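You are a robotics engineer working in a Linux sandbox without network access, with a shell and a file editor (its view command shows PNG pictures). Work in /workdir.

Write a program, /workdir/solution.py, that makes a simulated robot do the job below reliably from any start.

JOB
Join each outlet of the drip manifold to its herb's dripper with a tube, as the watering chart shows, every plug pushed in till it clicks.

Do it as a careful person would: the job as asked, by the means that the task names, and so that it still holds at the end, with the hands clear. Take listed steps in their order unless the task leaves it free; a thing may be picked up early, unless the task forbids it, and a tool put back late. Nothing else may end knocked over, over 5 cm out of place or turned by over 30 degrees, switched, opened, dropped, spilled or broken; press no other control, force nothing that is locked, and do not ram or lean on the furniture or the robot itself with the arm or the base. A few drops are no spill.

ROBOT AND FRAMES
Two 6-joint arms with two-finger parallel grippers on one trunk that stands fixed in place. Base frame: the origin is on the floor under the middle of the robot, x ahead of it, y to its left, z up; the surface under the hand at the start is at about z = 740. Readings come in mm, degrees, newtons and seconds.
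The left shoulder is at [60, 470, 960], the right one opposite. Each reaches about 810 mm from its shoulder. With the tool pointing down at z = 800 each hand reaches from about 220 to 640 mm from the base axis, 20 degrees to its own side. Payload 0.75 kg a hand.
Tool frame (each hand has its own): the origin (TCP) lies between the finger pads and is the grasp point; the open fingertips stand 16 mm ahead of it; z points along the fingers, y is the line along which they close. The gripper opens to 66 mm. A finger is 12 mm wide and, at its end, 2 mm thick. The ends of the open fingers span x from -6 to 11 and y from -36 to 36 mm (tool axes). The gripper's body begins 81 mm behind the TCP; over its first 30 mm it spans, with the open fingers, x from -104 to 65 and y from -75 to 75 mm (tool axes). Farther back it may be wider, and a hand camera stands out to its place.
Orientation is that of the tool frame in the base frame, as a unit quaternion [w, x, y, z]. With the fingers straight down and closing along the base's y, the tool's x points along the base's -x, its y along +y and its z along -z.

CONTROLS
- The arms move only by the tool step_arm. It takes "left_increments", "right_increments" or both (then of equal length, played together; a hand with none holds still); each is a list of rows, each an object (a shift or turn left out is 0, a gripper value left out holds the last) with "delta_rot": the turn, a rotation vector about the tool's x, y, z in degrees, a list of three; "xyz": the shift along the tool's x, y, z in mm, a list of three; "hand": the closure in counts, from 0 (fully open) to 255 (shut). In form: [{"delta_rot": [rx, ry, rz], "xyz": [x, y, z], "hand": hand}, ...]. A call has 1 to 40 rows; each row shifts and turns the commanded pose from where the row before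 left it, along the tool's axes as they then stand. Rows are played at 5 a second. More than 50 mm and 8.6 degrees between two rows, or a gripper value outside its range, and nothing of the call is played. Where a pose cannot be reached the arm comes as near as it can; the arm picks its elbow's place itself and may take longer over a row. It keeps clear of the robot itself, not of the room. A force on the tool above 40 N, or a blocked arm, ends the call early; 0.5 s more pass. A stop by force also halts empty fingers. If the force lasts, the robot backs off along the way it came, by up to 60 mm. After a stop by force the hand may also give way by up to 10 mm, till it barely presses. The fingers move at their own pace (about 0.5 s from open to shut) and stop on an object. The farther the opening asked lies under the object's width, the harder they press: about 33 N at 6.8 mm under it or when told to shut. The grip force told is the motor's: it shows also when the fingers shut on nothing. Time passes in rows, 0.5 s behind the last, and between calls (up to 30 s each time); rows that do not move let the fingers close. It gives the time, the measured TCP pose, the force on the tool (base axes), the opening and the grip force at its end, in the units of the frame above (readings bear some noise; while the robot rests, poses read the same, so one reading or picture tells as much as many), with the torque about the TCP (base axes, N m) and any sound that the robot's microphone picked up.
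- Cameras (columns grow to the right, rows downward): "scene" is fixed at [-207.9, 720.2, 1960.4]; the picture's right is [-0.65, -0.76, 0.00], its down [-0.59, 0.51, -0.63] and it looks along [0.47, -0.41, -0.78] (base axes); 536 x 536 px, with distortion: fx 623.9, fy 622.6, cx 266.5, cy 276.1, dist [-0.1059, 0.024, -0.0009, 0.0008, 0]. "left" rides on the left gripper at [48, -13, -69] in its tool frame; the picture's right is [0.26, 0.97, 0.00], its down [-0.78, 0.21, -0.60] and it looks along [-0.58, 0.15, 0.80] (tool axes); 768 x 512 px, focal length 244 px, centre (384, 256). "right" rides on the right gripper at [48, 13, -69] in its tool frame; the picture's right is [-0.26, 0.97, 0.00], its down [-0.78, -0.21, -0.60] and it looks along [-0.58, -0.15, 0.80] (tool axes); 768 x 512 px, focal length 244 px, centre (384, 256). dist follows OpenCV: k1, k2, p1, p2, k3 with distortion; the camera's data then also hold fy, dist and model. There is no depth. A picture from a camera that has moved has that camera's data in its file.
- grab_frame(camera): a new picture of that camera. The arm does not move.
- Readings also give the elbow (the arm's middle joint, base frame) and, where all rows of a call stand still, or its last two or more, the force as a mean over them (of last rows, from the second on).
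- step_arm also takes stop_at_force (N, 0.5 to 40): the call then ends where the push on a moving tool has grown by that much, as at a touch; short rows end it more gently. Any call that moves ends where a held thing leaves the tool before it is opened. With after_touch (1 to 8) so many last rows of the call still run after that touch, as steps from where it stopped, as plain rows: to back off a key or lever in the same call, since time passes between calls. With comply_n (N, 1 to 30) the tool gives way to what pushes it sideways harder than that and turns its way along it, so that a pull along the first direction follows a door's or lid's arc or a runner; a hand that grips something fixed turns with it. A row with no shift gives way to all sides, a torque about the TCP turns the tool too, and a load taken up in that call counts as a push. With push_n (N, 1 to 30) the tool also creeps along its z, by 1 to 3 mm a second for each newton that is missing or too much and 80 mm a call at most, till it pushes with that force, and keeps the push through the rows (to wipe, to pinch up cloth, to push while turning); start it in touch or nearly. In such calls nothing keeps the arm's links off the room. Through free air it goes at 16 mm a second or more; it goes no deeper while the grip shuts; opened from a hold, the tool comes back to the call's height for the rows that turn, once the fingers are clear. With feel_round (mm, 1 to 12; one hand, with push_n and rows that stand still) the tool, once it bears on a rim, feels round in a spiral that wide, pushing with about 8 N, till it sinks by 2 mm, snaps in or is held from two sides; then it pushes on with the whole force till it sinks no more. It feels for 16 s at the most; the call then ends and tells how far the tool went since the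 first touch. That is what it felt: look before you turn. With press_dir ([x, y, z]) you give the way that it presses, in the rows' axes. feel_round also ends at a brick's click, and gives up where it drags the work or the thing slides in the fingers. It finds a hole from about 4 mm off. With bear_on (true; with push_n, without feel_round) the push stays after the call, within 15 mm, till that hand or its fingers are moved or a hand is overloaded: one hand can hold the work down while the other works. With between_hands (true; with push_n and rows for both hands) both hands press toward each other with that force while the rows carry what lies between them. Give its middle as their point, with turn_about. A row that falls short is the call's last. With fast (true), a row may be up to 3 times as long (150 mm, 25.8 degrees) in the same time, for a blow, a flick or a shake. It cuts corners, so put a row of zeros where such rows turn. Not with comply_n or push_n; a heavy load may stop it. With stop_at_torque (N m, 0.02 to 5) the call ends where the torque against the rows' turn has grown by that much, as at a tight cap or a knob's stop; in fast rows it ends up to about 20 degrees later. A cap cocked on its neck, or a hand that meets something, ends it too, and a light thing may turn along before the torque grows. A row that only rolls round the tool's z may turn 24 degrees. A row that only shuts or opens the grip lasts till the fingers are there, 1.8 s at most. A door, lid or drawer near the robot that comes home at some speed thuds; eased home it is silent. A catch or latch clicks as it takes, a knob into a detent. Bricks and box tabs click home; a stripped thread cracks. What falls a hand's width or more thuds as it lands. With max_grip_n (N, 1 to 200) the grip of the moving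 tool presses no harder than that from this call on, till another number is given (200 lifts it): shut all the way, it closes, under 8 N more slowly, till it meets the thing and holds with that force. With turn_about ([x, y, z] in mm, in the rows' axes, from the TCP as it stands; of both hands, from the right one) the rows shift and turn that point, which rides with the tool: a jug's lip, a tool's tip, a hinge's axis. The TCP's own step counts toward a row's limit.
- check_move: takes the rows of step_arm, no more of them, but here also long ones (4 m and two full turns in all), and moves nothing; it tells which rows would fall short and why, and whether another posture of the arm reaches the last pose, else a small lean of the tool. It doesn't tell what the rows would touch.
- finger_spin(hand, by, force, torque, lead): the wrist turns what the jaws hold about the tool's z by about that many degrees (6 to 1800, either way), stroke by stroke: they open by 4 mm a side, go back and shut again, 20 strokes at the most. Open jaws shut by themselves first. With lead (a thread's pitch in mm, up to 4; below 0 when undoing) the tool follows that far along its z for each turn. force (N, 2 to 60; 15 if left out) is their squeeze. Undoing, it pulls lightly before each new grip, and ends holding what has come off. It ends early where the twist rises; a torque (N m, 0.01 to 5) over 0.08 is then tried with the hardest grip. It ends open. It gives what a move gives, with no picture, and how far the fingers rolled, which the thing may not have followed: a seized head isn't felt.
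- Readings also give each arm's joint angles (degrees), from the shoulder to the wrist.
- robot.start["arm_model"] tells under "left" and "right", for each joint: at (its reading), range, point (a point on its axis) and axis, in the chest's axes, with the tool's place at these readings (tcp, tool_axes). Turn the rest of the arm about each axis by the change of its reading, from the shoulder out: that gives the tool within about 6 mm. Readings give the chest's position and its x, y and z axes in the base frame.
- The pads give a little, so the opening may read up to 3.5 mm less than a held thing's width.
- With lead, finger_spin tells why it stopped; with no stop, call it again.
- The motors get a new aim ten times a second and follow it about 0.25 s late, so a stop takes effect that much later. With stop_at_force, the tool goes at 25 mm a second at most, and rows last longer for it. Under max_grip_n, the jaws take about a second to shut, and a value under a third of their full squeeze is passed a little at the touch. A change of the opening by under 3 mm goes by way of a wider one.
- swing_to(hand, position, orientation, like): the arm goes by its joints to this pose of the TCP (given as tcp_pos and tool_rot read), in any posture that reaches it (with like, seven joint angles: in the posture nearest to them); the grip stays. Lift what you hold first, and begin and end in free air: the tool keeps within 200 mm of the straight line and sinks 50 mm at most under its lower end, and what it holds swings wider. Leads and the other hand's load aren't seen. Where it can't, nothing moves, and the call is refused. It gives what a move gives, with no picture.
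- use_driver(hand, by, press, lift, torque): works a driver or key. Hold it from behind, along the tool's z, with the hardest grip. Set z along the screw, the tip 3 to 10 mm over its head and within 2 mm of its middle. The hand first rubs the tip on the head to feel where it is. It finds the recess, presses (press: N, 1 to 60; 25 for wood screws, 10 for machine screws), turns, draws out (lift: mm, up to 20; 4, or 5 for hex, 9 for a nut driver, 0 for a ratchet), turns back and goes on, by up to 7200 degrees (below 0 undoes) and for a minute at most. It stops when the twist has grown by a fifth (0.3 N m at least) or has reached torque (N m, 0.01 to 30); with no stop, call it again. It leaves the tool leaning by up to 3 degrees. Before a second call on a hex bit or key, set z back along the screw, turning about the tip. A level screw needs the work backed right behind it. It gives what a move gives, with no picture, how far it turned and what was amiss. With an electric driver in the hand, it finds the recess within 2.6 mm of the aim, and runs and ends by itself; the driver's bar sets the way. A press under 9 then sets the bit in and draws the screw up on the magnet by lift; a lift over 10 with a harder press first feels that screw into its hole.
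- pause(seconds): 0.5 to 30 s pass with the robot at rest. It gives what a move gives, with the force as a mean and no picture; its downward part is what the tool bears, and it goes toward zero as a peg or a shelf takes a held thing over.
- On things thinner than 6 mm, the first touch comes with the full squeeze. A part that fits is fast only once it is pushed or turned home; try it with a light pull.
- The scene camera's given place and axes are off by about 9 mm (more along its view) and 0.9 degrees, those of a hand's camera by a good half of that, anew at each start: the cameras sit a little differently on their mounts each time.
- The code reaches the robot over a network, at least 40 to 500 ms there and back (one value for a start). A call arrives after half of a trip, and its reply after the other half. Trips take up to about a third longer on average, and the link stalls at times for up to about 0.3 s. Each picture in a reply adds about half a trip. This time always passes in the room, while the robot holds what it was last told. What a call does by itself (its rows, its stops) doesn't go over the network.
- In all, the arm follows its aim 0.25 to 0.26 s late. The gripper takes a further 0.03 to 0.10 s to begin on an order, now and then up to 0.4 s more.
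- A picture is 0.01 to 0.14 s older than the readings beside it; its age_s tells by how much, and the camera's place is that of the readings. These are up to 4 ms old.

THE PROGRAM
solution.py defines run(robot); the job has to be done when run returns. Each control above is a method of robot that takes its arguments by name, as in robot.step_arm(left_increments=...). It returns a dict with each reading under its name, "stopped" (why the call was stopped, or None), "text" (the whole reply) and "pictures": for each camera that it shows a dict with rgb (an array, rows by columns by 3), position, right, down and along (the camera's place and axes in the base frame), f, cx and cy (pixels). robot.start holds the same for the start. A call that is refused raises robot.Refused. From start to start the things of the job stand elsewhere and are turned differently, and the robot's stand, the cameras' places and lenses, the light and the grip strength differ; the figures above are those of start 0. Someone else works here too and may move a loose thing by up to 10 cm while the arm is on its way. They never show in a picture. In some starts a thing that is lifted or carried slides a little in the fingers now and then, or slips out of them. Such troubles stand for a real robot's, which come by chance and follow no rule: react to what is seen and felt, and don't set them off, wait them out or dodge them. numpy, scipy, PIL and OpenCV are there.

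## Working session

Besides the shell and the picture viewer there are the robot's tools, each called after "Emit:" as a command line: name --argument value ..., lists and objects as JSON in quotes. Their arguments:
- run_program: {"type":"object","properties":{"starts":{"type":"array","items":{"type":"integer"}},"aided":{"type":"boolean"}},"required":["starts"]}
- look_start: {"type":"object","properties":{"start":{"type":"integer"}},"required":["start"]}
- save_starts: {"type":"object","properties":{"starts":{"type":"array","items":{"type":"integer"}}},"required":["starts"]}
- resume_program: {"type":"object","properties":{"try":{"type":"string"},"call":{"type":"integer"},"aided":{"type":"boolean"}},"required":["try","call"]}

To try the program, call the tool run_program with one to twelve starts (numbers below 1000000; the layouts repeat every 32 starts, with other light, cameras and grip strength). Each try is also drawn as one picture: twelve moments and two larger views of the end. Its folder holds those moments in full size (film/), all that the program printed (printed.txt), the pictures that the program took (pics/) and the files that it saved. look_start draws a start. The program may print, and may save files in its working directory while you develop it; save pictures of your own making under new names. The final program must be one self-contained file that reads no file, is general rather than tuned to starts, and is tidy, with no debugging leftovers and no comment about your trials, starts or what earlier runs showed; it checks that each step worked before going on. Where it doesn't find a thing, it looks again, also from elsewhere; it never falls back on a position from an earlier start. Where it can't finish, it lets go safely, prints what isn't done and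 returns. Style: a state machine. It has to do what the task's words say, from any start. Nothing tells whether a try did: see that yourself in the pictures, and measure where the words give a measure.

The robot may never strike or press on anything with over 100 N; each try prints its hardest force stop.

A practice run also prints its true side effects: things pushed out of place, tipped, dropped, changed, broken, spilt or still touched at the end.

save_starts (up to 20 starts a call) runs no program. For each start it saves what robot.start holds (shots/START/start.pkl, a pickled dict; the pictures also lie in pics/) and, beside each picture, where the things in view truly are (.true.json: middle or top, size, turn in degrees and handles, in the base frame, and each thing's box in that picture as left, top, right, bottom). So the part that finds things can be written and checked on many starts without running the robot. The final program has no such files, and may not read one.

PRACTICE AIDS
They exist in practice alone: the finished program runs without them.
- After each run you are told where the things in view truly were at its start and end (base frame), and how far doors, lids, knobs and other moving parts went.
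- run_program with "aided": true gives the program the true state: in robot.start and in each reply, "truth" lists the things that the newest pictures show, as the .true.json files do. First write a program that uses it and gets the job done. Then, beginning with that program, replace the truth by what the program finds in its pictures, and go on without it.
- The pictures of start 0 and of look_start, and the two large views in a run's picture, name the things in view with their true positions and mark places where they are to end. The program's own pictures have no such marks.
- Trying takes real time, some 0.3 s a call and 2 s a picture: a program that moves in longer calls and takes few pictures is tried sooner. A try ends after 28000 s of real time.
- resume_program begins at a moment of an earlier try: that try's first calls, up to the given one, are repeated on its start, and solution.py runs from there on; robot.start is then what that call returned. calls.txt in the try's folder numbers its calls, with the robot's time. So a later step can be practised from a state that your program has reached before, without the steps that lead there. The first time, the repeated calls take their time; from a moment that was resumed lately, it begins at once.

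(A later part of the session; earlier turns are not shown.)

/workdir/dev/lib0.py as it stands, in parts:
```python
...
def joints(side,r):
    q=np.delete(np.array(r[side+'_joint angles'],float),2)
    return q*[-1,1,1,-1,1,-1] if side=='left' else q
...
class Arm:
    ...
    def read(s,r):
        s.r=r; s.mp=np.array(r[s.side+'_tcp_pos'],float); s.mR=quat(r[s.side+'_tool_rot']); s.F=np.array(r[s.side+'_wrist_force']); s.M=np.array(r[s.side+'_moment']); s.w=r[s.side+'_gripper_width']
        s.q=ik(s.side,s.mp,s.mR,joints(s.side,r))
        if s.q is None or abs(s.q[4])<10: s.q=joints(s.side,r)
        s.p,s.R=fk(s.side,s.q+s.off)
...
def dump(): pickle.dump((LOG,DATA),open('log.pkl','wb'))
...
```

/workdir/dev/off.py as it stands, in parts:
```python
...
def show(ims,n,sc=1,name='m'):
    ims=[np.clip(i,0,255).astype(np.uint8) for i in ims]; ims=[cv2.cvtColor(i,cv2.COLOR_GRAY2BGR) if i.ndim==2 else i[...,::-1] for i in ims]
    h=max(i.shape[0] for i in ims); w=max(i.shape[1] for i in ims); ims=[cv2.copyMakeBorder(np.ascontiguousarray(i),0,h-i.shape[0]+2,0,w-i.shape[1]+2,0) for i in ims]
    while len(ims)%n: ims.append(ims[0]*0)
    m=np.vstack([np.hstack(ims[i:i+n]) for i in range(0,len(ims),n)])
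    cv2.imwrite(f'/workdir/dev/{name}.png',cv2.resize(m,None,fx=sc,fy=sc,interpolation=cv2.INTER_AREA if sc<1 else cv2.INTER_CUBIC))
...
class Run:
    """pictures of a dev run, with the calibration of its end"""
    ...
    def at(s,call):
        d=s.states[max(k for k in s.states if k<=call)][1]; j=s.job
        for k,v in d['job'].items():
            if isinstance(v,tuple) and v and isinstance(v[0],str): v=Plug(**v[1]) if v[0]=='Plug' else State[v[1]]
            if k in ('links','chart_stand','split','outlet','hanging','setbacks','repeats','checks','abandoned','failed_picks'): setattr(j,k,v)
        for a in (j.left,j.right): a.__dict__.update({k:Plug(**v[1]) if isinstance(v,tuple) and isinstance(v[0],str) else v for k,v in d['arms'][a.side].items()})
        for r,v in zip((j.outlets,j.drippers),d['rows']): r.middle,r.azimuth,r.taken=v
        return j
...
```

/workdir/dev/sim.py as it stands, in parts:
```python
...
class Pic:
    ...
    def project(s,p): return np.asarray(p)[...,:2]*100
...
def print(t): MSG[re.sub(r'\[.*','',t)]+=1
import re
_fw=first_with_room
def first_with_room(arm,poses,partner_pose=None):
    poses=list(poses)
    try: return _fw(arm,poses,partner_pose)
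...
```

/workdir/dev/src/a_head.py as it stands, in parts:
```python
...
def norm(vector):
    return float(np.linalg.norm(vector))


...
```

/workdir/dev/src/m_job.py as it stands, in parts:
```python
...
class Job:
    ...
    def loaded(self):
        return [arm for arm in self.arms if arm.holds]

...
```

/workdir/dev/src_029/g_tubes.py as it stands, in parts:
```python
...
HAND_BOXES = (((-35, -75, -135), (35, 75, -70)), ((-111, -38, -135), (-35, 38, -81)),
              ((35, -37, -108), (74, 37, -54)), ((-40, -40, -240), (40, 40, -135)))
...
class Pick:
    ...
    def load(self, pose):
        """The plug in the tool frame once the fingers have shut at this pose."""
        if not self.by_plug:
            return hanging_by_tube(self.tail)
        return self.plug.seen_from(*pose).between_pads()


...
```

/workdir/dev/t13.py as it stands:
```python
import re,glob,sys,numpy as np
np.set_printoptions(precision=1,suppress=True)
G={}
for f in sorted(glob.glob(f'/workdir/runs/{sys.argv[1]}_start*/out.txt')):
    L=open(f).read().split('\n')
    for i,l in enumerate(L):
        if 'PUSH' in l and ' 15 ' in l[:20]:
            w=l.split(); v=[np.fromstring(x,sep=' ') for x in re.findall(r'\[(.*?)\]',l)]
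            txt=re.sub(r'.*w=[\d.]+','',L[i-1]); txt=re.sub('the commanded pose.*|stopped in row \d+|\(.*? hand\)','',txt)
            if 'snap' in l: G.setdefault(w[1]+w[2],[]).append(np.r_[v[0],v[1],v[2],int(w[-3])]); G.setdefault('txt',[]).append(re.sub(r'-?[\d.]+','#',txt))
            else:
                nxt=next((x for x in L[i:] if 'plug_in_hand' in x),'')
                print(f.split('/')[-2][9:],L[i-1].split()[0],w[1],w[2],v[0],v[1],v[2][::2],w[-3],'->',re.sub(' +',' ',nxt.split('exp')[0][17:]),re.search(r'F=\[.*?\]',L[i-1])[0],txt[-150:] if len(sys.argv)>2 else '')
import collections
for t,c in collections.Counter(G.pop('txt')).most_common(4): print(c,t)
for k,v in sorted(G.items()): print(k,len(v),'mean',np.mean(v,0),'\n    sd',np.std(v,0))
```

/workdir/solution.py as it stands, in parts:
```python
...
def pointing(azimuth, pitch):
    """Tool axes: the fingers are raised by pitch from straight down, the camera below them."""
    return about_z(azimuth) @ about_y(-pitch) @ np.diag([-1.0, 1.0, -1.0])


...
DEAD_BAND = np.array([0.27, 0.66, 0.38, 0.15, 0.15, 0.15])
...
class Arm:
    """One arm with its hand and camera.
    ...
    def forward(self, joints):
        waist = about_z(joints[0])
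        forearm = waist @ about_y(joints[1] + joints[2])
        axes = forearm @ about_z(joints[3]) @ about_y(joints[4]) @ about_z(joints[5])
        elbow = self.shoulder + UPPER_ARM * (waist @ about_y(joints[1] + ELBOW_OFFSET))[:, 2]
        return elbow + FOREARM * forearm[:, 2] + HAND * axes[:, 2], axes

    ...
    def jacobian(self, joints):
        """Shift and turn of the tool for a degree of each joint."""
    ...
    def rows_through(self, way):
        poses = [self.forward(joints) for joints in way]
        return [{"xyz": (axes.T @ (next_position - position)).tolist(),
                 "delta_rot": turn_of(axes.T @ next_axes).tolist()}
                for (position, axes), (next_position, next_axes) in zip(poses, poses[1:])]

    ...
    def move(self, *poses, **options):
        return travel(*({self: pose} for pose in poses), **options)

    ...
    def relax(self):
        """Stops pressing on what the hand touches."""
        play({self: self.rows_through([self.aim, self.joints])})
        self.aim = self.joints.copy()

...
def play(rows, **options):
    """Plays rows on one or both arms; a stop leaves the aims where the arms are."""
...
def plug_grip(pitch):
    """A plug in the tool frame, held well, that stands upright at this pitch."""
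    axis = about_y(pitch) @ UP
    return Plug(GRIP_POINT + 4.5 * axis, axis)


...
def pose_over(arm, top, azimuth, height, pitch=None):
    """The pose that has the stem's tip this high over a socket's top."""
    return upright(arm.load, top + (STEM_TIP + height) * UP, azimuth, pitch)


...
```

View /workdir/dev/m.png

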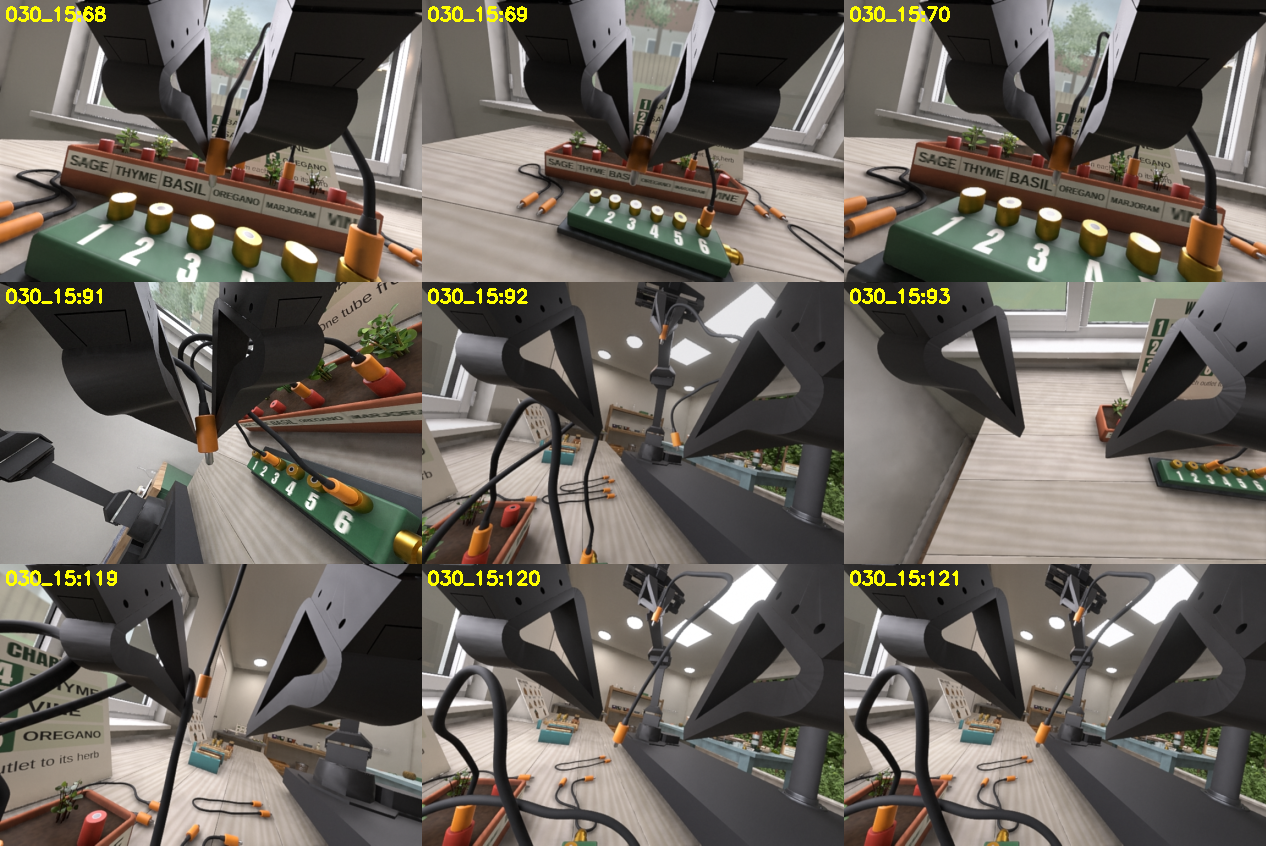

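```bash
cd /workdir/dev; sed -n '/def hanging_plug/,/def way_to_socket/p' src_029/m_job.py; grep -n "AZIMUTHS" src_029/*.py | head; python takes.py 029 | awk '{k=$2" "$3; n[k]++; if ($0 ~ /-> (ok|tube)/) s[k]++} END {for (k in n) print "029",k,s[k]"/"n[k]}' | sort; python takes.py 030 | awk '{k=$2" "$3; n[k]++; if ($0 ~ /-> (ok|tube)/) s[k]++} END {for (k in n) print "030",k,s[k]"/"n[k]}' | sort; cat t11.py t12.py | head -60
```

```text
    def hanging_plug(self, arm, azimuths):
        """The presented plug as the free hand finds it; the one right under the other hand is not meant."""
        giver = arm.partner
        top = np.inf if self.half_done else giver.position[2] - max(100, 0.8 * giver.load.middle[0] + 30)
        for shift in PLUG_LOOKS:
            arm.move(pose_facing(arm, self.hanging.middle + about_z(azimuths[0]) @ shift, azimuths, 110))
            self.require_hold(giver)
            picture = arm.look()
            plugs = [plug for plug in plugs_in_air(picture, self.hanging, 70 if self.half_done else 140)
                     if 860 < plug.middle[2] < top]
            sights = [plug.middle - picture.position for plug in plugs if plug.quality > 0.6]
            if not self.half_done and any(angle_between(*pair) > 6 for pair in combinations(sights, 2)):
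                raise Tangle("two tubes hang from the hand")
            if plugs:
                return plugs[0]
        raise Setback("no hanging plug is found")

    def take(self):
        """The free hand grips the presented plug, which it has seen from two sides, or the tube above it."""
        giver = self.loaded[0]
        arm = giver.partner
        azimuths = -arm.sign * (NEAR_AZIMUTHS if self.half_done else FAR_AZIMUTHS)
        if self.half_done and giver.by_plug:
            take_tube(arm, giver.load.carried_by(*giver.pose), azimuths)
        else:
            sides = azimuths[0] + arm.sign * np.array([15, 5, -5] if self.half_done else [40, 30, -40])
            arm.open_to(FULL_OPENING)
            plug = self.hanging_plug(arm, sides)
            arm.move(pose_facing(arm, plug.middle, sides, 60), step=25)
            side_view = sight_still_plug(arm, Plug(plug.middle, unit(2 * plug.axis - UP)), 80)
            if self.socket_for(arm):
                grips = [grip for grip in map(plug_grip, GRIP_PITCHES) if self.suits(arm, grip, True)]
                take_plug(arm, side_view, grips, azimuths)
            else:
                arm.move(pose_facing(arm, side_view[1].middle, azimuths, 40), step=25)
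                take_tube(arm, merged([side_view, sight_plug(arm, side_view[1], 30)]), azimuths)
        if not self.is_ready(arm):
            arm.load = None
            raise Setback("the plug sits badly between the fingers")
        if self.half_done:
            giver.open_to(36)
            park(giver)
        else:
            arm.move(arm.eased(*shifted(arm.pose, [0, 60 * arm.sign, 0])), step=25)
        self.repeats = 0
        return self.next_step()

    def way_to_socket(self):
src_029/k_poses.py:75:FAR_AZIMUTHS, NEAR_AZIMUTHS = np.array([25, 10, 40, -5, 55, 70]), np.array([85, 78, 92, 70])
src_029/m_job.py:250:                                           for aside in (0, 30, 60) for azimuth in -giver.sign * NEAR_AZIMUTHS))
src_029/m_job.py:283:        azimuths = -arm.sign * (NEAR_AZIMUTHS if self.half_done else FAR_AZIMUTHS)
029 FET gP 18/24
029 FET gT 12/15
029 INS gT 8/8
029 REC gP 9/22
029 REC gT 3/7
029 SWA gP 13/21
029 SWA gT 2/2
029 TAK gT 1/1
030 FET gP 31/38
030 FET gT 31/39
030 INS gT 30/34
030 REC gP 13/21
030 REC gT 7/18
030 SWA gP 10/14
030 SWA gT 3/4
030 TAK gT 4/4
exec(open('off.py').read())
import re
D=[]
for run in sys.argv[1:]:
  for dd in sorted(glob.glob(f'/workdir/runs/{run}_start*')):
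    R=Run(dd.split('/')[-1]); parts=re.split(r'^== ',open(dd+'/out.txt').read(),flags=re.M)[1:]
    for i,p in enumerate(parts):
        if not p.startswith('TAKE'): continue
        call=int(p.split()[2]); j=R.at(call)
        if j.half_done: continue
        g=j.loaded[0]; segs=re.split(r'\d+ PIC ',p)[1:]; good=[]
        for s in segs:
            m=re.search(r'plugs_in_air \[(.*?)\] \[(.*?)\] q=([\d.]+)',s)
            if m: good.append((int(s.split()[0]),np.fromstring(m[1],sep=' '),unit(np.fromstring(m[2],sep=' '))))
            if 'merged' in s: break
        if not good: continue
        k=good[0][0]; tr=R.log[k]['truth']
        mids=[np.array(t['centre']) for t in tr if t['name']=='drip tube' and t['centre'][2]>985]
        pl=[np.array(t['centre']) for t in tr if t['name']=='tube plug' and norm(np.array(t['centre'])-good[0][1])<25]
        if len(mids)!=1 or not pl: continue
        ax=unit(np.mean([x[2] for x in good if norm(x[1]-good[0][1])<12],0))
        err=re.search(r'!! TAKE: (.*)',p); gp=g.load.carried_by(*g.pose)
        D.append(dict(run=dd.split('/')[-1],pic=k,prev=parts[i-2].split()[0][:3],sign=g.sign,byplug=g.by_plug,tail=g.load.middle[0],gpos=g.position,gaxes=g.axes,gplug=(gp.middle,gp.axis),plug=pl[0],axis=ax,mid=mids[0],err=err and err[1],takes_plug=j.socket_for(g.partner) is not None))
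pickle.dump(D,open('bulge.pkl','wb'))
np.set_printoptions(precision=0)
for d in D:
    M=np.array([1,-d['sign'],1]); v=d['mid']-d['plug']; L=-v@d['axis']; dev=(v+L*d['axis'])*M
    d['dev']=dev; d['L']=L
for run in sys.argv[1:]:
  for bp in (True,False):
    for fresh in (True,False):
      for ok in (True,False):
        S=[d for d in D if d['run'].startswith(run) and d['byplug']==bp and (d['prev']=='FET')==fresh and (d['err'] is None)==ok]
        if S: print(run,'P' if bp else 'T','fresh' if fresh else 'again','ok ' if ok else 'BAD',len(S),'L',round(np.mean([d['L'] for d in S])),' '.join(f"{d['dev'][0]:.0f},{d['dev'][1]:.0f}" for d in S))
import pickle,numpy as np
np.set_printoptions(precision=2,suppress=True,linewidth=160)
D=pickle.load(open('bulge.pkl','rb'))
for bp in (True,False):
    S=[d for d in D if d['byplug']==bp]
    M=[np.array([1,-d['sign'],1]) for d in S]
    v=np.array([(d['mid']-d['plug'])*m for d,m in zip(S,M)])
    ax=np.array([d['axis']*m for d,m in zip(S,M)]); g=np.array([(d['gpos']-d['plug'])*m for d,m in zip(S,M)])
    gz=np.array([d['gplug'][1]*m for d,m in zip(S,M)])
    r29=np.array([d['run'].startswith('029') for d in S])
    for c,sel in ((0,~r29),(1,r29)):
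        X=np.c_[ax[:,c]*100,g[:,c],gz[:,c]*100,np.ones(len(S))][sel]; y=v[sel,c]
        w=np.linalg.lstsq(X,y,rcond=None)[0]; e=y-X@w
        print('P' if bp else 'T','xy'[c],len(y),w,'sd',y.std().round(1),'res',e.std().round(1),np.percentile(abs(e),[50,80,95]))
```

```bash
cd /workdir/dev; python t13.py 030 | cut -c1-150; grep -h "PUSH . d 15" ../runs/030_start*/out.txt | awk '{print $(NF-2), ($0 ~ /snap/ ? "ok":"BAD")}' | sort -n | uniq -c | awk '{printf "%s:%s×%s ", $2,$3,$1}'; echo; cat sim.py | head -70
```

```text
0 83 l o [-0.2 -3.6 -0.7] [-18.8 -17.1 -19.4] [ 7.4 16.6] 61 -> [ 6.7 0.6 14.3] pitch 88 q=0.72  F=[-1  2  2] 
0 386 r d [ 1.1  1.4 -0.2] [-0.3 -0.3 -4.8] [5.5 7.2] 55 -> [ 5. -0.2 5.3] pitch 43 q=0.75  F=[-2 -2  3] 
0 399 r d [ 1.8  0.5 -0.2] [-1.5 -0.2 -4.8] [5.2 4.9] 42 -> [ 4.5 -0.2 5.4] pitch 40 q=0.36  F=[ 3 -1 10] 
0 443 r d [ 0.5  0.7 -0.2] [ 1.3  0.4 -6. ] [5.6 4.8] 43 ->  F=[3 1 6] 
13 124 r d [ 0.7  1.9 -0.7] [ 4.4  1.1 -7.3] [6.8 4.5] 54 -> [ 6.9 0. 13.6] pitch 71 q=0.58  F=[-1  0  2] 
13 387 l o [ 1.3 -2.8 -0.1] [-2.7 -6.6 -1.9] [8.5 2.7] 67 -> [6.2 0.1 2.4] pitch 76 q=0.69  F=[ 7 -3 10] 
15 209 l o [ 1.3 -2.  -0.4] [ 11.3   0.7 -11.2] [7.  4.7] 66 -> [5.9 0.1 5.1] pitch 68 q=0.67  F=[0 0 2] 
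15 414 l o [ 0.9 -2.4 -0.3] [ 9.2 -0.8 -8.7] [5.8 5.8] 69 -> [2.8 0.3 7.6] pitch 53 q=0.75  F=[0 0 0] 
15 426 l o [ 1.5 -0.9 -0.6] [ 7.7 -0.4 -8.4] [5.2 5.4] 66 -> [2.4 0.8 8. ] pitch 50 q=0.78  F=[0 0 1] 
17 83 l o [ 0.1 -2.4 -1.1] [-13.1  -4.9 -16.9] [ 5.9 14.8] 65 -> [ 5.6 0.4 13.9] pitch 68 q=0.75  F=[0 1 1] 
17 95 l o [ 1.2 -2.8 -1.6] [-12.7  -8.3 -17.9] [ 5.6 13.2] 69 -> [15.4 0.1 10.1] pitch 75 q=0.50  F=[-1  0  1] 
18 363 l o [ 1.2 -1.9 -0.5] [-1.7 -0.1 -6.7] [4.7 7.3] 61 -> [ 1.7 0.1 11.7] pitch 54 q=0.64  F=[-1  1  0] 
19 249 l o [-0.6 -0.2 -2. ] [ -6.6  -4.5 -20.7] [ 5.6 15.5] 64 -> [ 3.6 1.2 14.5] pitch 109 q=0.56  F=[-2  1  2] 
19 536 l o [ 1.1 -1.8 -2.3] [-13.4 -12.6 -24.2] [ 7.7 10. ] 57 -> [3.6 0.6 7. ] pitch 97 q=0.50  F=[-1  1  2] 
2 115 r d [ 1.2  0.1 -1.4] [ 4.7 -0.6 -8.9] [7.8 8. ] 59 -> [ 6.1 0.3 15.2] pitch 64 q=0.78  F=[-2 -2  3] 
2 235 r d [ 1.3  0.3 -2.6] [ 7.3 -0.2 -8.2] [5.7 5.1] 60 -> [ 5.4 -0.3 3.9] pitch 67 q=0.61  F=[-2 -4  3] 
2 271 r d [ 0.4 -1.6 -2.5] [ 11.2  15.5 -19.7] [5.7 4.6] 61 -> [ 5.2 -0.3 3.2] pitch 34 q=0.72  F=[-1 -2  1] 
2 439 l d [ 3.  -0.2  0.5] [ 3.7 -1.6 -5.7] [5.6 4.1] 53 -> [6.5 0.1 5.8] pitch 54 q=0.64  F=[-2  3  3] 
20 179 r d [ 1.   1.1 -1.1] [ 1.3  1.3 -8.6] [5.3 4.1] 53 -> [ 6. -0.1 -1.3] pitch 45 q=0.64  F=[-4 -2  3] 
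20 219 r d [ 1.  -1.9  0.5] [ 1.4  1.  -9. ] [5.1 3. ] 52 -> [ 6.3 0.2 14.4] pitch 66 q=0.78  F=[-4 -3  3] 
22 275 l d [ 0.8  1.  -0.5] [ 3.5  2.4 -5.8] [6.5 6.4] 58 -> [6.2 0.2 6.4] pitch 60 q=0.75  F=[-3  3  2] 
5 308 l d [ 0.1  1.6 -1.3] [ -7.8  -1.9 -10.6] [6.4 2.8] 56 -> [6.7 0.2 1.7] pitch 63 q=0.64  F=[-2  2  2] 
99  the left tool went since the first touch: [#, #, #] heard: snap  : it sank and bears again, or is held from two sides; 
30  the right tool went since the first touch: [#, #, #] heard: snap  : it sank and bears again, or is held from two sides; 
ld 33 mean [  0.4  -0.1  -1.9   2.1   0.1 -10.5   5.2   0.2   6.2  57. ] 
    sd [0.7 0.7 0.6 1.5 0.8 0.9 1.6 0.1 2.7 2.1]
lo 66 mean [  0.4  -0.4  -2.    2.2   0.  -10.5   7.    0.2  10.1  64.7] 
    sd [0.7 0.9 0.9 1.5 0.6 1.1 1.3 0.2 3.6 6.7]
rd 30 mean [  0.3   0.1  -1.8   2.3   0.1 -10.4   4.6  -0.1   8.5  56.9] 
    sd [0.6 0.7 0.9 1.4 0.6 1.4 2.6 0.1 3.7 2.7]
42:BAD×1 43:BAD×1 52:BAD×1 52:ok×1 53:BAD×2 53:ok×2 54:BAD×1 54:ok×4 55:BAD×1 55:ok×11 56:BAD×1 56:ok×14 57:ok×11 58:BAD×1 58:ok×5 59:BAD×1 59:ok×6 60:BAD×1 60:ok×2 61:BAD×1 61:ok×3 62:ok×2 63:ok×2 
# kinematic dry run
exec(open('off.py').read())
import json,collections,traceback
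np.set_printoptions(precision=0,suppress=True)
DEAD_BAND=np.zeros(6)
ROWS=[]
for s in [f'023_start{s}' for s in (0,1,2,3,5,6,7,8,9,10,11,12)]+[f'029_start{s}' for s in range(13,21)]:
    st=pickle.load(open(f'/workdir/runs/{s}/log.pkl','rb'))[1]; d=next(st[k][1] for k in sorted(st) if st[k][0]=='FETCH'); ROWS.append((d['rows'],d['job']['chart_stand'],s))
START=pickle.load(open('/workdir/shots/0/start.pkl','rb'))
class RB:
    start=START
    class Refused(Exception): pass
class Pic:
    def __init__(s,a): s.arm=a; s.position=a.position+a.axes@a.mount[0]
    def project(s,p): return np.asarray(p)[...,:2]*100
Arm.look=lambda s:Pic(s)
Arm.rest=lambda s,t:None
W=collections.defaultdict(list); G={}
def note(kind,val,info): W[kind,G['state']].append((val,G['seed'],info))
def play(rows,**o):
    job=G['job']; G['calls']+=1
    poses={a:[a.forward(a.joints)] for a in rows}
    for a,rr in rows.items():
        for r in rr:
            if 'hand' in r:
                a.opening=66*(1-r['hand']/255) if r['hand']<255 else G['thick']
            if 'delta_rot' in r:
                p,x=poses[a][-1]; poses[a].append((p+x@r['xyz'],x@turn(r['delta_rot'])))
                assert norm(r['xyz'])<50 and norm(r['delta_rot'])<8.6,(r,G['state'])
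    n=max(map(len,poses.values())); ob=Obstacles(job.rows,job.chart_stand)
    for i in range(1,n):
        P={a:(poses[a][min(i,len(poses[a])-1)] if a in poses else a.pose) for a in job.arms}
        pts={a:hand_points(P[a],a.opening) for a in P}
        if norm(P[job.left][0]-P[job.right][0])<350: d=cdist(*pts.values()); d[len(HAND_BODY):,len(HAND_BODY):]+=13; note('gap',d.min(),(P[job.left][0],P[job.right][0]))
        for a in poses:
            j=a.solution(*P[a])
            note('bend',-1 if j is None else j[4],(a.side,P[a][0]))
            if P[a][0][2]<960:
                body=pts[a][:len(HAND_BODY)]
                note('obst',ob.clearance(body),(a.side,P[a][0])); note('table',body[:,2].min()-740,(a.side,P[a][0]))
                if G['state'] not in('INSERT',): note('fing',ob.clearance(pts[a][len(HAND_BODY):]),(a.side,P[a][0]))
    if n>1:
        for a in rows: a.joints=a.aim.copy()
    if 'push_n' in o: next(iter(rows)).clicked=G['rng'].random()>G['fail']
    return {'stopped':None}
def plugs_on_table(pic,around=None,reach=np.inf):
    a=pic.arm
    return [p for t in G['tubes'] for p in t if (norm(p.middle-around)<reach if around is not None else norm((p.middle-pic.position)[:2])<260)]
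def trace_tube(pic,plug):
    pts=plug.middle-TAILS[:,None]*plug.axis; pts[TAILS>=20,2]=743
    room=np.full(len(TAILS),23.)
    if plug.crowded: room[TAILS<plug.crowded]=0
    return pts,np.tile(-plug.axis,(len(TAILS),1)),room
is_gone=lambda *a:False
plug_in_hand=lambda p,e:e
follow_row=block_fit=lambda *a:None
def socket_top(p,r,e,t):
    if G['rng'].random()<G['fail']: raise Moved('moved')
    return e
sightings=lambda *a:[]
_shut=shut_on
def shut_on(arm,pick):
    G['thick']=12.5 if pick.by_plug else 3.3; _shut(arm,pick); G['tubes']=[t for t in G['tubes'] if not any(p is pick.plug for p in t)]; G['last']=pick
    G['picks'].append(f"{arm.side[0]}{pick.tail:.0f}/{arm.load.pitch:.0f}")
_tp,_tt=take_plug,take_tube
def take_plug(*a): G['thick']=12.5; _tp(*a)
def take_tube(*a): G['thick']=3.3; _tt(*a)
plugs_in_air=lambda p,e,r:[G['hang']]
_present=Job.present
def present(s):/workdir/dev/t13.py:9: SyntaxWarning: invalid escape sequence '\d'
  txt=re.sub(r'.*w=[\d.]+','',L[i-1]); txt=re.sub('the commanded pose.*|stopped in row \d+|\(.*? hand\)','',txt)
```

```bash
cd /workdir/dev; cat > t17.py <<'E'
exec(open('off.py').read())
import re
R=Run('030_start16'); T=open(R.dir+'/out.txt').read(); parts=re.split(r'^== ',T,flags=re.M)[1:]
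ims=[]
for i,p in enumerate(parts):
    if p.startswith('TAKE') and R.at(int(p.split()[2])).half_done:
        j=R.job; g=j.loaded[0]; gp=g.pose; k=[int(x) for x in re.findall(r'PIC (\d+)',p)]
        for n in k[:2]:
            pic=R.pic(n); im=cv2.resize(pic.rgb,None,fx=2,fy=2,interpolation=cv2.INTER_CUBIC); im=255*(np.clip(im,0,255)/255)**0.6
            for lo,hi in HAND_BOXES[:3]:
                C=np.array(list(product(*zip(lo,hi))),float); px=pic.project(gp[0]+C@gp[1].T)*2
                for a,b in combinations(range(8),2):
                    if bin(a^b).count('1')==1: cv2.line(im,tuple(px[a].astype(int).tolist()),tuple(px[b].astype(int).tolist()),(255,255,0) if lo[0]==35 else (0,255,255),1)
            c=(pic.project(gp[0]-70*gp[1][:,2])*2).astype(int); c=np.clip(c,250,pic.size*2-250)
            ims.append(im[c[1]-250:c[1]+250,c[0]-250:c[0]+250][::-1,::-1])
        break
show(ims,2,1.3)
E
python t17.py
```

```text
(no output)
```

View /workdir/dev/m.png

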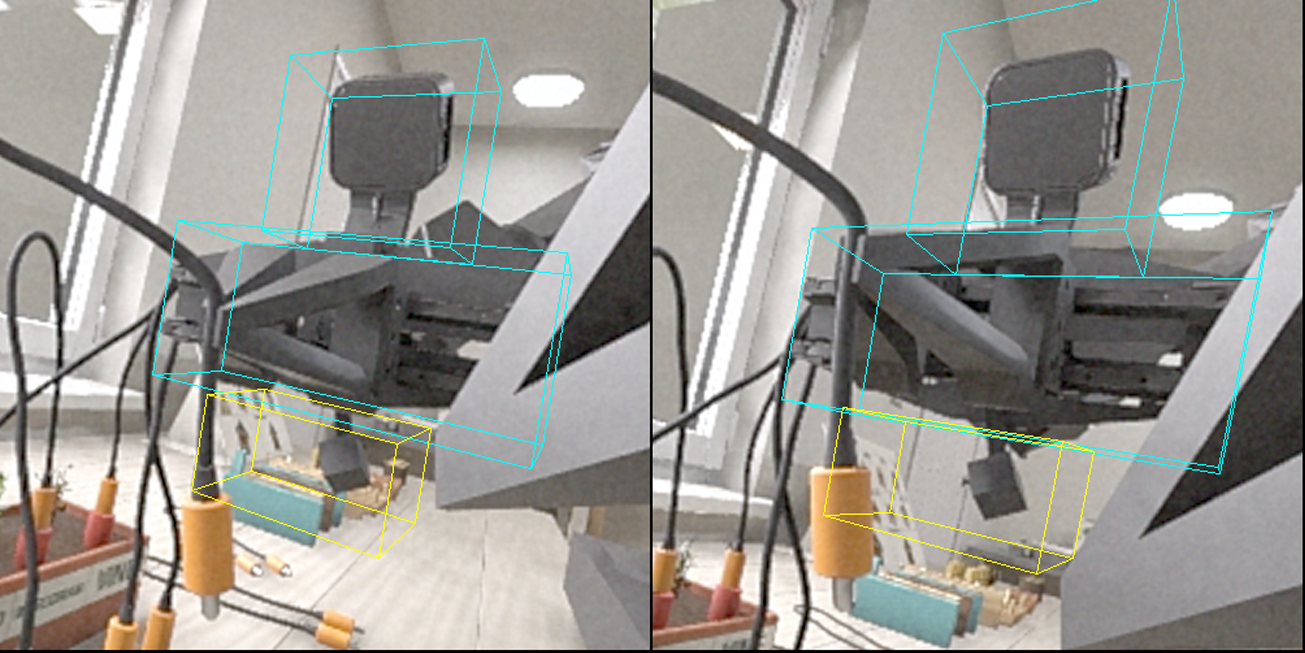

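```bash
cd /workdir; tail -42 solution.py; cat dev/t15.py; ls runs/033_start*; cd dev; python t15.py | head -30
```

```text
            return
    raise Setback("the plug does not come to rest over its socket")


def push_home(arm, top, azimuth):
    """Feels the stem into the socket's hole and pushes till the plug clicks.

    A stem that sticks in the hole gets harder pushes. They are aimed a little inward, since the
    soft arm also pushes outward when told to push down.
    """
    arm.clicked = False
    set_stem_on(arm, top, azimuth)
    play({arm: [{}] * 8}, press_dir=(arm.axes.T @ -UP).tolist(), push_n=15, feel_round=6)
    for depth in (22, 36):
        tip = stem_tip(arm) - top
        if not arm.clicked and norm(tip[:2]) < 7.5 and -14 < tip[2] < -4:
            step = depth / 5 * arm.axes.T @ unit(0.4 * unit((arm.shoulder - top) * [1, 1, 0]) - UP)
            play({arm: [{"xyz": (way * step).tolist()} for way in [1] * 5 + [0] * 4 + [-1] * 5]})
    if not arm.clicked:
        arm.load.quality = 0
        arm.move(shifted(arm.pose, (top[2] + 25 - stem_tip(arm)[2]) * UP), step=8)
        raise Setback("the plug has not clicked")

import pickle
def run(robot):
    L, R = Arm(robot, 'left'), Arm(robot, 'right'); L.partner, R.partner = R, L
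    D = []; g = np.random.default_rng(int(abs(L.joints[0]) * 1000))
    R.move((np.array([340., -300, 1030]), pointing(15, 15)))
    for a, kinds in ((L, [((430, 70), 0, 63), ((520, 180), -60, 57)]), (R, [((520, -40), 60, 57)])):
        if a is R: L.move((np.array([340., 350, 1030]), pointing(-15, 15)))
        for (x, y), az, pitch in kinds:
            a.load = plug_grip(pitch)
            for n in range(12):
                top = np.array([x, y, 900.]) + g.uniform(-1, 1, 3) * [20, 60, 0]; scheme = n % 4; res = []
                a.move(pose_over(a, top - 45 * heading(az), az, 60, 40), step=25)
                a.move(pose_over(a, top - 10 * heading(az), az, 28, 55), step=15)
                rad = unit((top - a.shoulder) * [1, 1, 0]); tan = np.cross(UP, rad); tan *= np.sign(tan @ heading(az)) if az == 0 else 1
                stages = [[(12, 0), (7, 0), (3, 0)], [(16, 6), (11, 4), (7, 2), (3, 0)], [(18, 10), (10, 5), (3, 0)], [(14, 0), (10, 0), (6, 0), (3, 0)]][scheme]
                for h, s in stages + [(0, 0)]:
                    a.move(pose_over(a, top - s * tan, az, h), step=6)
                    e = stem_tip(a) - (top - s * tan + h * UP); res.append([e @ rad, e @ tan, e[2]])
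                D.append((a.side, az, scheme, np.array(res))); pickle.dump(D, open('p.pkl', 'wb'))
import pickle,numpy as np,glob,sys
np.set_printoptions(precision=2,suppress=True,linewidth=170)
D=[d for f in glob.glob(f'../runs/{sys.argv[1]}_start*/p.pkl') for d in pickle.load(open(f,'rb'))]
for sc in sorted({d[2] for d in D}):
  for az in (0,-60,60):
    A=np.array([d[3] for d in D if d[2]==sc and d[1]==az])
    print(sc,az,len(A),'|'.join(f'{A[:,k].mean(0)}±{A[:,k].std(0)}' for k in (0,-2,-1)),'max',np.linalg.norm(A[:,-1,:2],axis=1).max().round(1))
runs/033_start0:
calls.txt
film
film.png
p.pkl
pics
printed.txt
solution.py

runs/033_start17:
calls.txt
film
film.png
p.pkl
pics
printed.txt
solution.py

runs/033_start2:
calls.txt
film
film.png
p.pkl
pics
printed.txt
solution.pyTraceback (most recent call last):
  File "/workdir/dev/t15.py", line 3, in <module>
    D=[d for f in glob.glob(f'../runs/{sys.argv[1]}_start*/p.pkl') for d in pickle.load(open(f,'rb'))]
                                       ~~~~~~~~^^^
IndexError: list index out of range
```

```bash
cd /workdir/dev; python t15.py 033; python - <<'E'
import pickle,numpy as np,glob
np.set_printoptions(precision=1,suppress=True,linewidth=200)
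for f in glob.glob('../runs/033_start*/p.pkl'):
    D=pickle.load(open(f,'rb')); print(f)
    for d in D:
        if d[2] in(0,3): print(d[0][0],d[1],d[3][:,1],end=' | ')
    print()
E
```

```text
0 0 9 [0.13 0.98 0.42]±[0.67 1.23 0.58]|[-0.23  0.43 -0.39]±[0.52 0.78 1.02]|[-0.06 -0.21  0.35]±[0.57 0.44 0.79] max 1.5
0 -60 9 [ 0.18  0.6  -0.02]±[0.75 0.58 0.77]|[ 0.07 -0.43  0.02]±[0.59 0.81 0.85]|[-0.28 -0.75 -0.53]±[0.65 0.6  0.89] max 1.9
0 60 9 [ 0.01 -0.72 -0.45]±[0.51 0.43 0.64]|[0.17 0.9  0.45]±[0.63 0.51 0.69]|[-0.2   0.79 -0.24]±[0.46 0.81 0.76] max 2.0
1 0 9 [0.29 0.87 0.19]±[0.2  0.67 0.38]|[0.06 0.07 0.24]±[0.43 0.61 0.38]|[-0.3   0.41 -0.38]±[0.5  0.47 0.58] max 1.6
1 -60 9 [0.34 0.24 0.05]±[0.76 0.45 0.58]|[-0.31  0.27 -0.43]±[0.49 0.7  0.92]|[0.5  0.74 0.33]±[0.67 0.97 0.95] max 3.0
1 60 9 [-0.    0.67 -0.73]±[0.55 0.63 0.69]|[ 0.21 -0.07  0.13]±[0.84 0.51 1.26]|[-0.18  0.26  0.14]±[0.45 0.56 0.29] max 1.4
2 0 9 [0.33 1.12 0.14]±[0.5  1.05 0.42]|[ 0.26  0.11 -0.09]±[0.48 0.52 0.43]|[-0.32  0.22 -0.72]±[0.61 0.84 0.84] max 2.1
2 -60 9 [0.67 0.32 0.17]±[0.41 0.7  0.67]|[ 0.09 -0.15  0.09]±[0.92 1.06 1.43]|[-0.12  0.75 -0.42]±[0.42 0.59 0.45] max 1.5
2 60 9 [-0.49  0.58 -0.8 ]±[0.64 0.83 0.69]|[ 0.26 -0.18  0.17]±[0.41 0.71 0.63]|[-0.26  0.35 -0.73]±[0.67 0.94 0.77] max 2.3
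3 0 9 [0.33 0.87 0.33]±[0.59 0.75 0.55]|[0.07 0.07 0.28]±[0.75 0.38 1.41]|[-0.01  0.23 -0.06]±[0.56 0.71 0.98] max 1.6
3 -60 9 [0.34 0.62 0.14]±[0.51 0.31 0.68]|[ 0.14 -0.23 -0.3 ]±[0.48 1.17 0.78]|[-0.09 -0.28  0.01]±[0.29 0.94 1.03] max 1.6
3 60 9 [-0.42 -0.54 -0.55]±[0.48 0.53 1.06]|[-0.05  0.24  0.33]±[0.52 1.   0.56]|[-0.07  0.02 -0.42]±[0.58 0.86 0.6 ] max 1.7
../runs/033_start17/p.pkl
l 0 [ 0.7  0.9 -0.7 -0.9] | l 0 [ 1.9 -0.4  0.9  0.5  1.5] | l 0 [-1.3  1.1  0.6 -0.9] | l 0 [ 1.1  1.2 -0.2  0.   0.4] | l 0 [ 0.2  2.  -0.3 -0.3] | l 0 [ 0.2 -1.1  0.4  0.7  0.9] | l -60 [-0.1 -0.   1.3 -0.3] | l -60 [ 0.4 -0.7  0.1 -0.9 -1.6] | l -60 [ 1.3 -0.4 -0.7 -1. ] | l -60 [ 1.1 -2.5 -0.4 -0.4  0.9] | l -60 [-0.2 -0.8 -0.3  0. ] | l -60 [ 0.4  0.4 -0.1 -0.5 -0.8] | r 60 [-0.6  0.4  0.8  1.2] | r 60 [ 0.1  0.1 -0.7 -0.2  0.6] | r 60 [ 0.3 -1.5  1.9  1.3] | r 60 [-0.4 -0.1  2.1  0.3  1.6] | r 60 [-1.1  1.4  1.2  0.4] | r 60 [-0.6 -0.8 -0.7 -0.3 -0.1] | 
../runs/033_start2/p.pkl
l 0 [2.2 0.3 0.1 0. ] | l 0 [ 1.7  1.1 -0.9  0.   0.2] | l 0 [-0.2  1.   0.9  0.3] | l 0 [ 1.6  0.8  1.4  0.3 -0.2] | l 0 [ 2.5  0.5 -0.5 -0.5] | l 0 [ 0.9  0.7 -0.3 -0.7  0.5] | l -60 [ 1.1 -0.1 -0.4 -0.6] | l -60 [ 0.9  0.  -0.9 -1.1 -0.1] | l -60 [-0.2 -0.7 -0.7 -0.3] | l -60 [ 0.1 -0.8 -0.9 -1.  -0.3] | l -60 [ 1.3  0.8  0.2 -0.1] | l -60 [ 0.6 -1.3  0.3  1.7  1.2] | r 60 [-0.8  0.5  1.1  0.5] | r 60 [-0.2  1.1  1.8  1.9  0.2] | r 60 [-0.7 -0.5  0.   0.5] | r 60 [-0.8  0.8  1.5  1.7 -0.4] | r 60 [-1.  -0.7  0.4  2. ] | r 60 [-0.6 -0.7 -0.2  0.9  0.9] | 
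../runs/033_start0/p.pkl
l 0 [2.1 1.3 1.  0.1] | l 0 [ 0.3  0.3  0.2 -0.   0.2] | l 0 [2.  1.6 1.4 0.1] | l 0 [-0.6 -0.3  0.2 -0.2 -0.3] | l 0 [ 0.7 -0.   1.4  0.2] | l 0 [ 0.8 -0.4 -1.4 -0.1 -1.2] | l -60 [ 0.6  0.3 -0.4 -1.3] | l -60 [ 0.9 -0.3 -1.8  1.7 -1.3] | l -60 [ 0.8 -0.3 -1.6 -1.7] | l -60 [ 0.3  0.1 -0.1  0.2  0.5] | l -60 [ 0.8 -0.6 -1.3 -1.5] | l -60 [ 0.9 -0.1 -0.9 -1.9 -1.1] | r 60 [-1.1  2.2  1.1  1.4] | r 60 [ 0.3  2.2 -1.2 -1.3 -0.4] | r 60 [-1.   0.1  0.5 -1. ] | r 60 [-1.4  0.5  1.8 -0.2 -1.4] | r 60 [-0.5 -0.1  1.1  0.9] | r 60 [-1.2 -1.1 -0.8 -0.6 -0.8] | 
```

```bash
cd /workdir; cat dev/src/[a-k]_*.py > solution.py; cat >> solution.py <<'E'
import pickle
def run(robot):
    L, R = Arm(robot, 'left'), Arm(robot, 'right'); L.partner, R.partner = R, L
    D = []; g = np.random.default_rng(int(abs(L.joints[0]) * 1000))
    R.move((np.array([340., -300, 1030]), pointing(15, 15)))
    for a, (x, y), az, pitch in ((L, (430, 70), 0, 66), (R, (520, -40), 60, 66)):
        if a is R: L.move((np.array([340., 350, 1030]), pointing(-15, 15)))
        a.load = plug_grip(pitch); top = np.array([x, y, 900.])
        a.move(pose_over(a, top, az, 40), step=25)
        for h in (12, 7, 3): a.move(pose_over(a, top, az, h), step=6)
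        for j in (0, 1, 2):
            a.relax(); S = [(a.aim.copy(), a.joints.copy(), a.forward(a.joints)[0])]
            step = DEAD_BAND[j] / 4
            for d in [3] + [1] * 8 + [0, 0] + [-3] + [-1] * 11 + [0] + [3] + [1] * 8:
                aim = a.aim + d * step * np.eye(6)[j]
                play({a: a.rows_through([a.aim, aim])}); a.aim = aim
                S.append((a.aim.copy(), a.joints.copy(), a.forward(a.joints)[0]))
            D.append((a.side, j, a.jacobian(a.joints), S)); pickle.dump(D, open('p.pkl', 'wb'))
E
python -m py_compile solution.py
```

```text
(no output)
```

Emit:
run_program --starts '[0,2,17]' --aided true

```text
start 0: the program ran to its end; ended at 216 s after 214 calls; force stops 0; side effects: none; picture: runs/034_start0/film.png
truly, at the start (base frame, mm): drip tube middle [558.0, 322.0, 743.0]; tube plug middle [476.0, 317.0, 747.0], turned -117.0 degrees; tube plug middle [459.0, 283.0, 747.0], turned -117.0 degrees; drip tube middle [441.0, 471.0, 743.0]; tube plug middle [332.0, 452.0, 747.0], turned -57.0 degrees; tube plug middle [352.0, 420.0, 747.0], turned -57.0 degrees; drip tube middle [617.0, 572.0, 743.0]; tube plug middle [512.0, 543.0, 747.0], turned -64.0 degrees; tube plug middle [528.0, 509.0, 747.0], turned -64.0 degrees; drip tube middle [470.0, -190.0, 743.0]; tube plug middle [391.0, -111.0, 747.0], turned -124.0 degrees; tube plug middle [362.0, -163.0, 747.0], turned -116.0 degrees; drip tube middle [465.0, -244.0, 745.0]; tube plug middle [357.0, -236.0, 747.0], turned -85.0 degrees; tube plug middle [359.0, -277.0, 747.0], turned -80.0 degrees; drip tube middle [426.0, -341.0, 743.0]
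truly, at the end (base frame, mm): drip tube middle [558.0, 322.0, 743.0]; tube plug middle [476.0, 317.0, 747.0], turned -117.0 degrees; tube plug middle [459.0, 283.0, 747.0], turned -117.0 degrees; drip tube middle [441.0, 471.0, 743.0]; tube plug middle [332.0, 452.0, 747.0], turned -57.0 degrees; tube plug middle [352.0, 420.0, 747.0], turned -57.0 degrees; drip tube middle [617.0, 572.0, 743.0]; tube plug middle [512.0, 543.0, 747.0], turned -64.0 degrees; tube plug middle [528.0, 509.0, 747.0], turned -64.0 degrees; drip tube middle [470.0, -190.0, 743.0]; tube plug middle [391.0, -111.0, 747.0], turned -124.0 degrees; tube plug middle [362.0, -163.0, 747.0], turned -116.0 degrees; drip tube middle [465.0, -244.0, 745.0]; tube plug middle [357.0, -236.0, 747.0], turned -85.0 degrees; tube plug middle [359.0, -277.0, 747.0], turned -80.0 degrees; drip tube middle [426.0, -341.0, 743.0]

start 2: the program ran to its end; ended at 199 s after 214 calls; force stops 0; side effects: none; picture: runs/034_start2/film.png
truly, at the start (base frame, mm): drip tube middle [536.0, 374.0, 743.0]; tube plug middle [425.0, 378.0, 747.0], turned -59.0 degrees; tube plug middle [444.0, 346.0, 747.0], turned -59.0 degrees; drip tube middle [652.0, 401.0, 743.0]; tube plug middle [550.0, 439.0, 747.0], turned -101.0 degrees; tube plug middle [543.0, 402.0, 747.0], turned -101.0 degrees; drip tube middle [446.0, 426.0, 743.0]; tube plug middle [353.0, 464.0, 747.0], turned -118.0 degrees; tube plug middle [335.0, 431.0, 747.0], turned -118.0 degrees; drip tube middle [473.0, -128.0, 770.0]; tube plug middle [389.0, -70.0, 747.0], turned -104.0 degrees; tube plug middle [378.0, -107.0, 747.0], turned -105.0 degrees; drip tube middle [579.0, -223.0, 743.0]; tube plug middle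 [478.0, -262.0, 747.0], turned -59.0 degrees; tube plug middle [497.0, -294.0, 747.0], turned -59.0 degrees; drip tube middle [410.0, -360.0, 743.0]
truly, at the end (base frame, mm): drip tube middle [536.0, 374.0, 743.0]; tube plug middle [425.0, 378.0, 747.0], turned -59.0 degrees; tube plug middle [444.0, 346.0, 747.0], turned -59.0 degrees; drip tube middle [652.0, 401.0, 743.0]; tube plug middle [550.0, 439.0, 747.0], turned -101.0 degrees; tube plug middle [543.0, 402.0, 747.0], turned -101.0 degrees; drip tube middle [446.0, 426.0, 743.0]; tube plug middle [353.0, 464.0, 747.0], turned -118.0 degrees; tube plug middle [335.0, 431.0, 747.0], turned -118.0 degrees; drip tube middle [473.0, -128.0, 770.0]; tube plug middle [389.0, -70.0, 747.0], turned -104.0 degrees; tube plug middle [378.0, -107.0, 747.0], turned -105.0 degrees; drip tube middle [579.0, -223.0, 743.0]; tube plug middle [478.0, -262.0, 747.0], turned -59.0 degrees; tube plug middle [497.0, -294.0, 747.0], turned -59.0 degrees; drip tube middle [410.0, -360.0, 743.0]

start 17: the program ran to its end; ended at 254 s after 214 calls; force stops 0; side effects: none; picture: runs/034_start17/film.png
truly, at the start (base frame, mm): drip tube middle [466.0, 291.0, 743.0]; tube plug middle [359.0, 312.0, 747.0], turned -91.0 degrees; tube plug middle [359.0, 274.0, 747.0], turned -91.0 degrees; drip tube middle [497.0, 411.0, 743.0]; tube plug middle [410.0, 478.0, 747.0], turned -118.0 degrees; tube plug middle [392.0, 444.0, 747.0], turned -118.0 degrees; drip tube middle [483.0, 581.0, 743.0]; tube plug middle [382.0, 620.0, 747.0], turned -101.0 degrees; tube plug middle [374.0, 583.0, 747.0], turned -101.0 degrees; drip tube middle [551.0, -129.0, 743.0]; tube plug middle [444.0, -129.0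, 747.0], turned -77.0 degrees; tube plug middle [447.0, -166.0, 747.0], turned -82.0 degrees; drip tube middle [452.0, -133.0, 745.0]; tube plug middle [346.0, -111.0, 747.0], turned -91.0 degrees; tube plug middle [344.0, -156.0, 747.0], turned -87.0 degrees; drip tube middle [450.0, -350.0, 743.0]
truly, at the end (base frame, mm): drip tube middle [466.0, 291.0, 743.0]; tube plug middle [359.0, 312.0, 747.0], turned -91.0 degrees; tube plug middle [359.0, 274.0, 747.0], turned -91.0 degrees; drip tube middle [497.0, 411.0, 743.0]; tube plug middle [410.0, 478.0, 747.0], turned -118.0 degrees; tube plug middle [392.0, 444.0, 747.0], turned -118.0 degrees; drip tube middle [483.0, 581.0, 743.0]; tube plug middle [382.0, 620.0, 747.0], turned -101.0 degrees; tube plug middle [374.0, 583.0, 747.0], turned -101.0 degrees; drip tube middle [551.0, -129.0, 743.0]; tube plug middle [444.0, -129.0, 747.0], turned -77.0 degrees; tube plug middle [447.0, -166.0, 747.0], turned -82.0 degrees; drip tube middle [452.0, -133.0, 745.0]; tube plug middle [346.0, -111.0, 747.0], turned -91.0 degrees; tube plug middle [344.0, -156.0, 747.0], turned -87.0 degrees; drip tube middle [450.0, -350.0, 743.0]
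```

```bash
cd /workdir/dev; python - <<'E'
import pickle,numpy as np,glob,cv2
np.set_printoptions(precision=1,suppress=True,linewidth=220)
im=np.full((900,1200,3),255,np.uint8); cols=[(255,0,0),(0,150,0),(0,0,255)]
for n,f in enumerate(sorted(glob.glob('../runs/034_start*/p.pkl'))):
    for side,j,J,S in pickle.load(open(f,'rb')):
        aim=np.array([s[0][j] for s in S]); P=np.array([s[2] for s in S]); r=np.linalg.norm(J[:3,j]); u=J[:3,j]/r
        x=(aim-aim[0])*r; y=(P-P[0])@u; o=np.linalg.norm(P-P[0]-y[:,None]*u,axis=1)
        c=np.array([200+400*j,250+430*(side=='right')]); sc=[22,9,22][j]
        pts=(c+np.c_[x,-y]*sc).astype(np.int32); cv2.polylines(im,[pts],False,cols[n],1)
        for p in pts: cv2.circle(im,tuple(p.tolist()),2,cols[n],-1)
        if n==0: print(side,j,'mm/deg',round(r,1),'step',round(x[2]-x[1],2),'\n ',y,'\n  off',o.max().round(1))
cv2.imwrite('m.png',im)
E
```

```text
left 0 mm/deg 9.5 step 0.64 
  [ 0.  -0.1  0.1  1.2  1.4  1.6  2.4  3.3  4.   4.8  4.9  5.   5.1  5.4  5.5  5.8  5.3  5.2  5.1  5.   4.3  3.2  3.1  1.8  1.8  1.6  1.6  1.4  1.4  1.4  1.5  1.8  2.1  2.5] 
  off 2.3
left 1 mm/deg 9.0 step 1.49 
  [ 0.  -0.7 -0.9 -0.9  0.3  1.7  4.2  5.7  6.9  7.2  7.4  7.6  7.8  7.4  7.4  7.6  7.6  7.5  7.4  6.6  5.3  3.2  1.7  0.6  0.4 -0.1  0.1  0.  -0.6 -0.5 -0.5  1.3  3.9  4.4] 
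  off 1.0
left 2 mm/deg 7.2 step 0.68 
  [ 0.  -0.1 -0.2  1.   2.4  3.8  3.8  3.6  4.6  4.6  4.8  4.9  5.2  5.7  5.5  5.4  4.9  4.2  3.6  2.7  2.  -0.1 -0.3 -0.8 -1.  -0.8 -0.9 -0.9 -0.7 -0.7 -0.3  0.1  0.8  0.8] 
  off 2.4
right 0 mm/deg 10.9 step 0.74 
  [ 0.  -0.4 -0.1 -0.1  0.1  0.4  1.4  2.4  3.2  3.4  3.5  3.5  3.7  3.9  4.   4.2  4.4  4.   3.8  3.4  2.3  1.8  1.3 -0.2 -0.4 -0.6 -0.6 -0.9 -0.8 -0.6 -0.5  0.1  0.2  1.3] 
  off 2.2
right 1 mm/deg 10.9 step 1.8 
  [ 0.   0.8  0.4  1.2  4.8  4.9  7.3  8.3  9.9 12.4 12.9 12.9 11.9 12.  11.4 12.1 12.4 11.6 11.7 10.6  8.7  7.2  6.8  4.5  3.5  2.5  2.3  2.7  2.8  2.5  1.8  1.9  5.2  7. ] 
  off 1.2
right 2 mm/deg 8.5 step 0.8 
  [ 0.   0.2  0.2  0.7  2.7  2.8  2.9  3.7  5.4  6.2  6.4  6.6  7.8  8.2  8.2  7.2  6.1  5.9  3.6  4.1  4.   1.9  1.6  1.2  0.9  0.3 -0.7 -0.6  0.6  0.5  0.4  0.5  1.   3.2] 
  off 1.1
```

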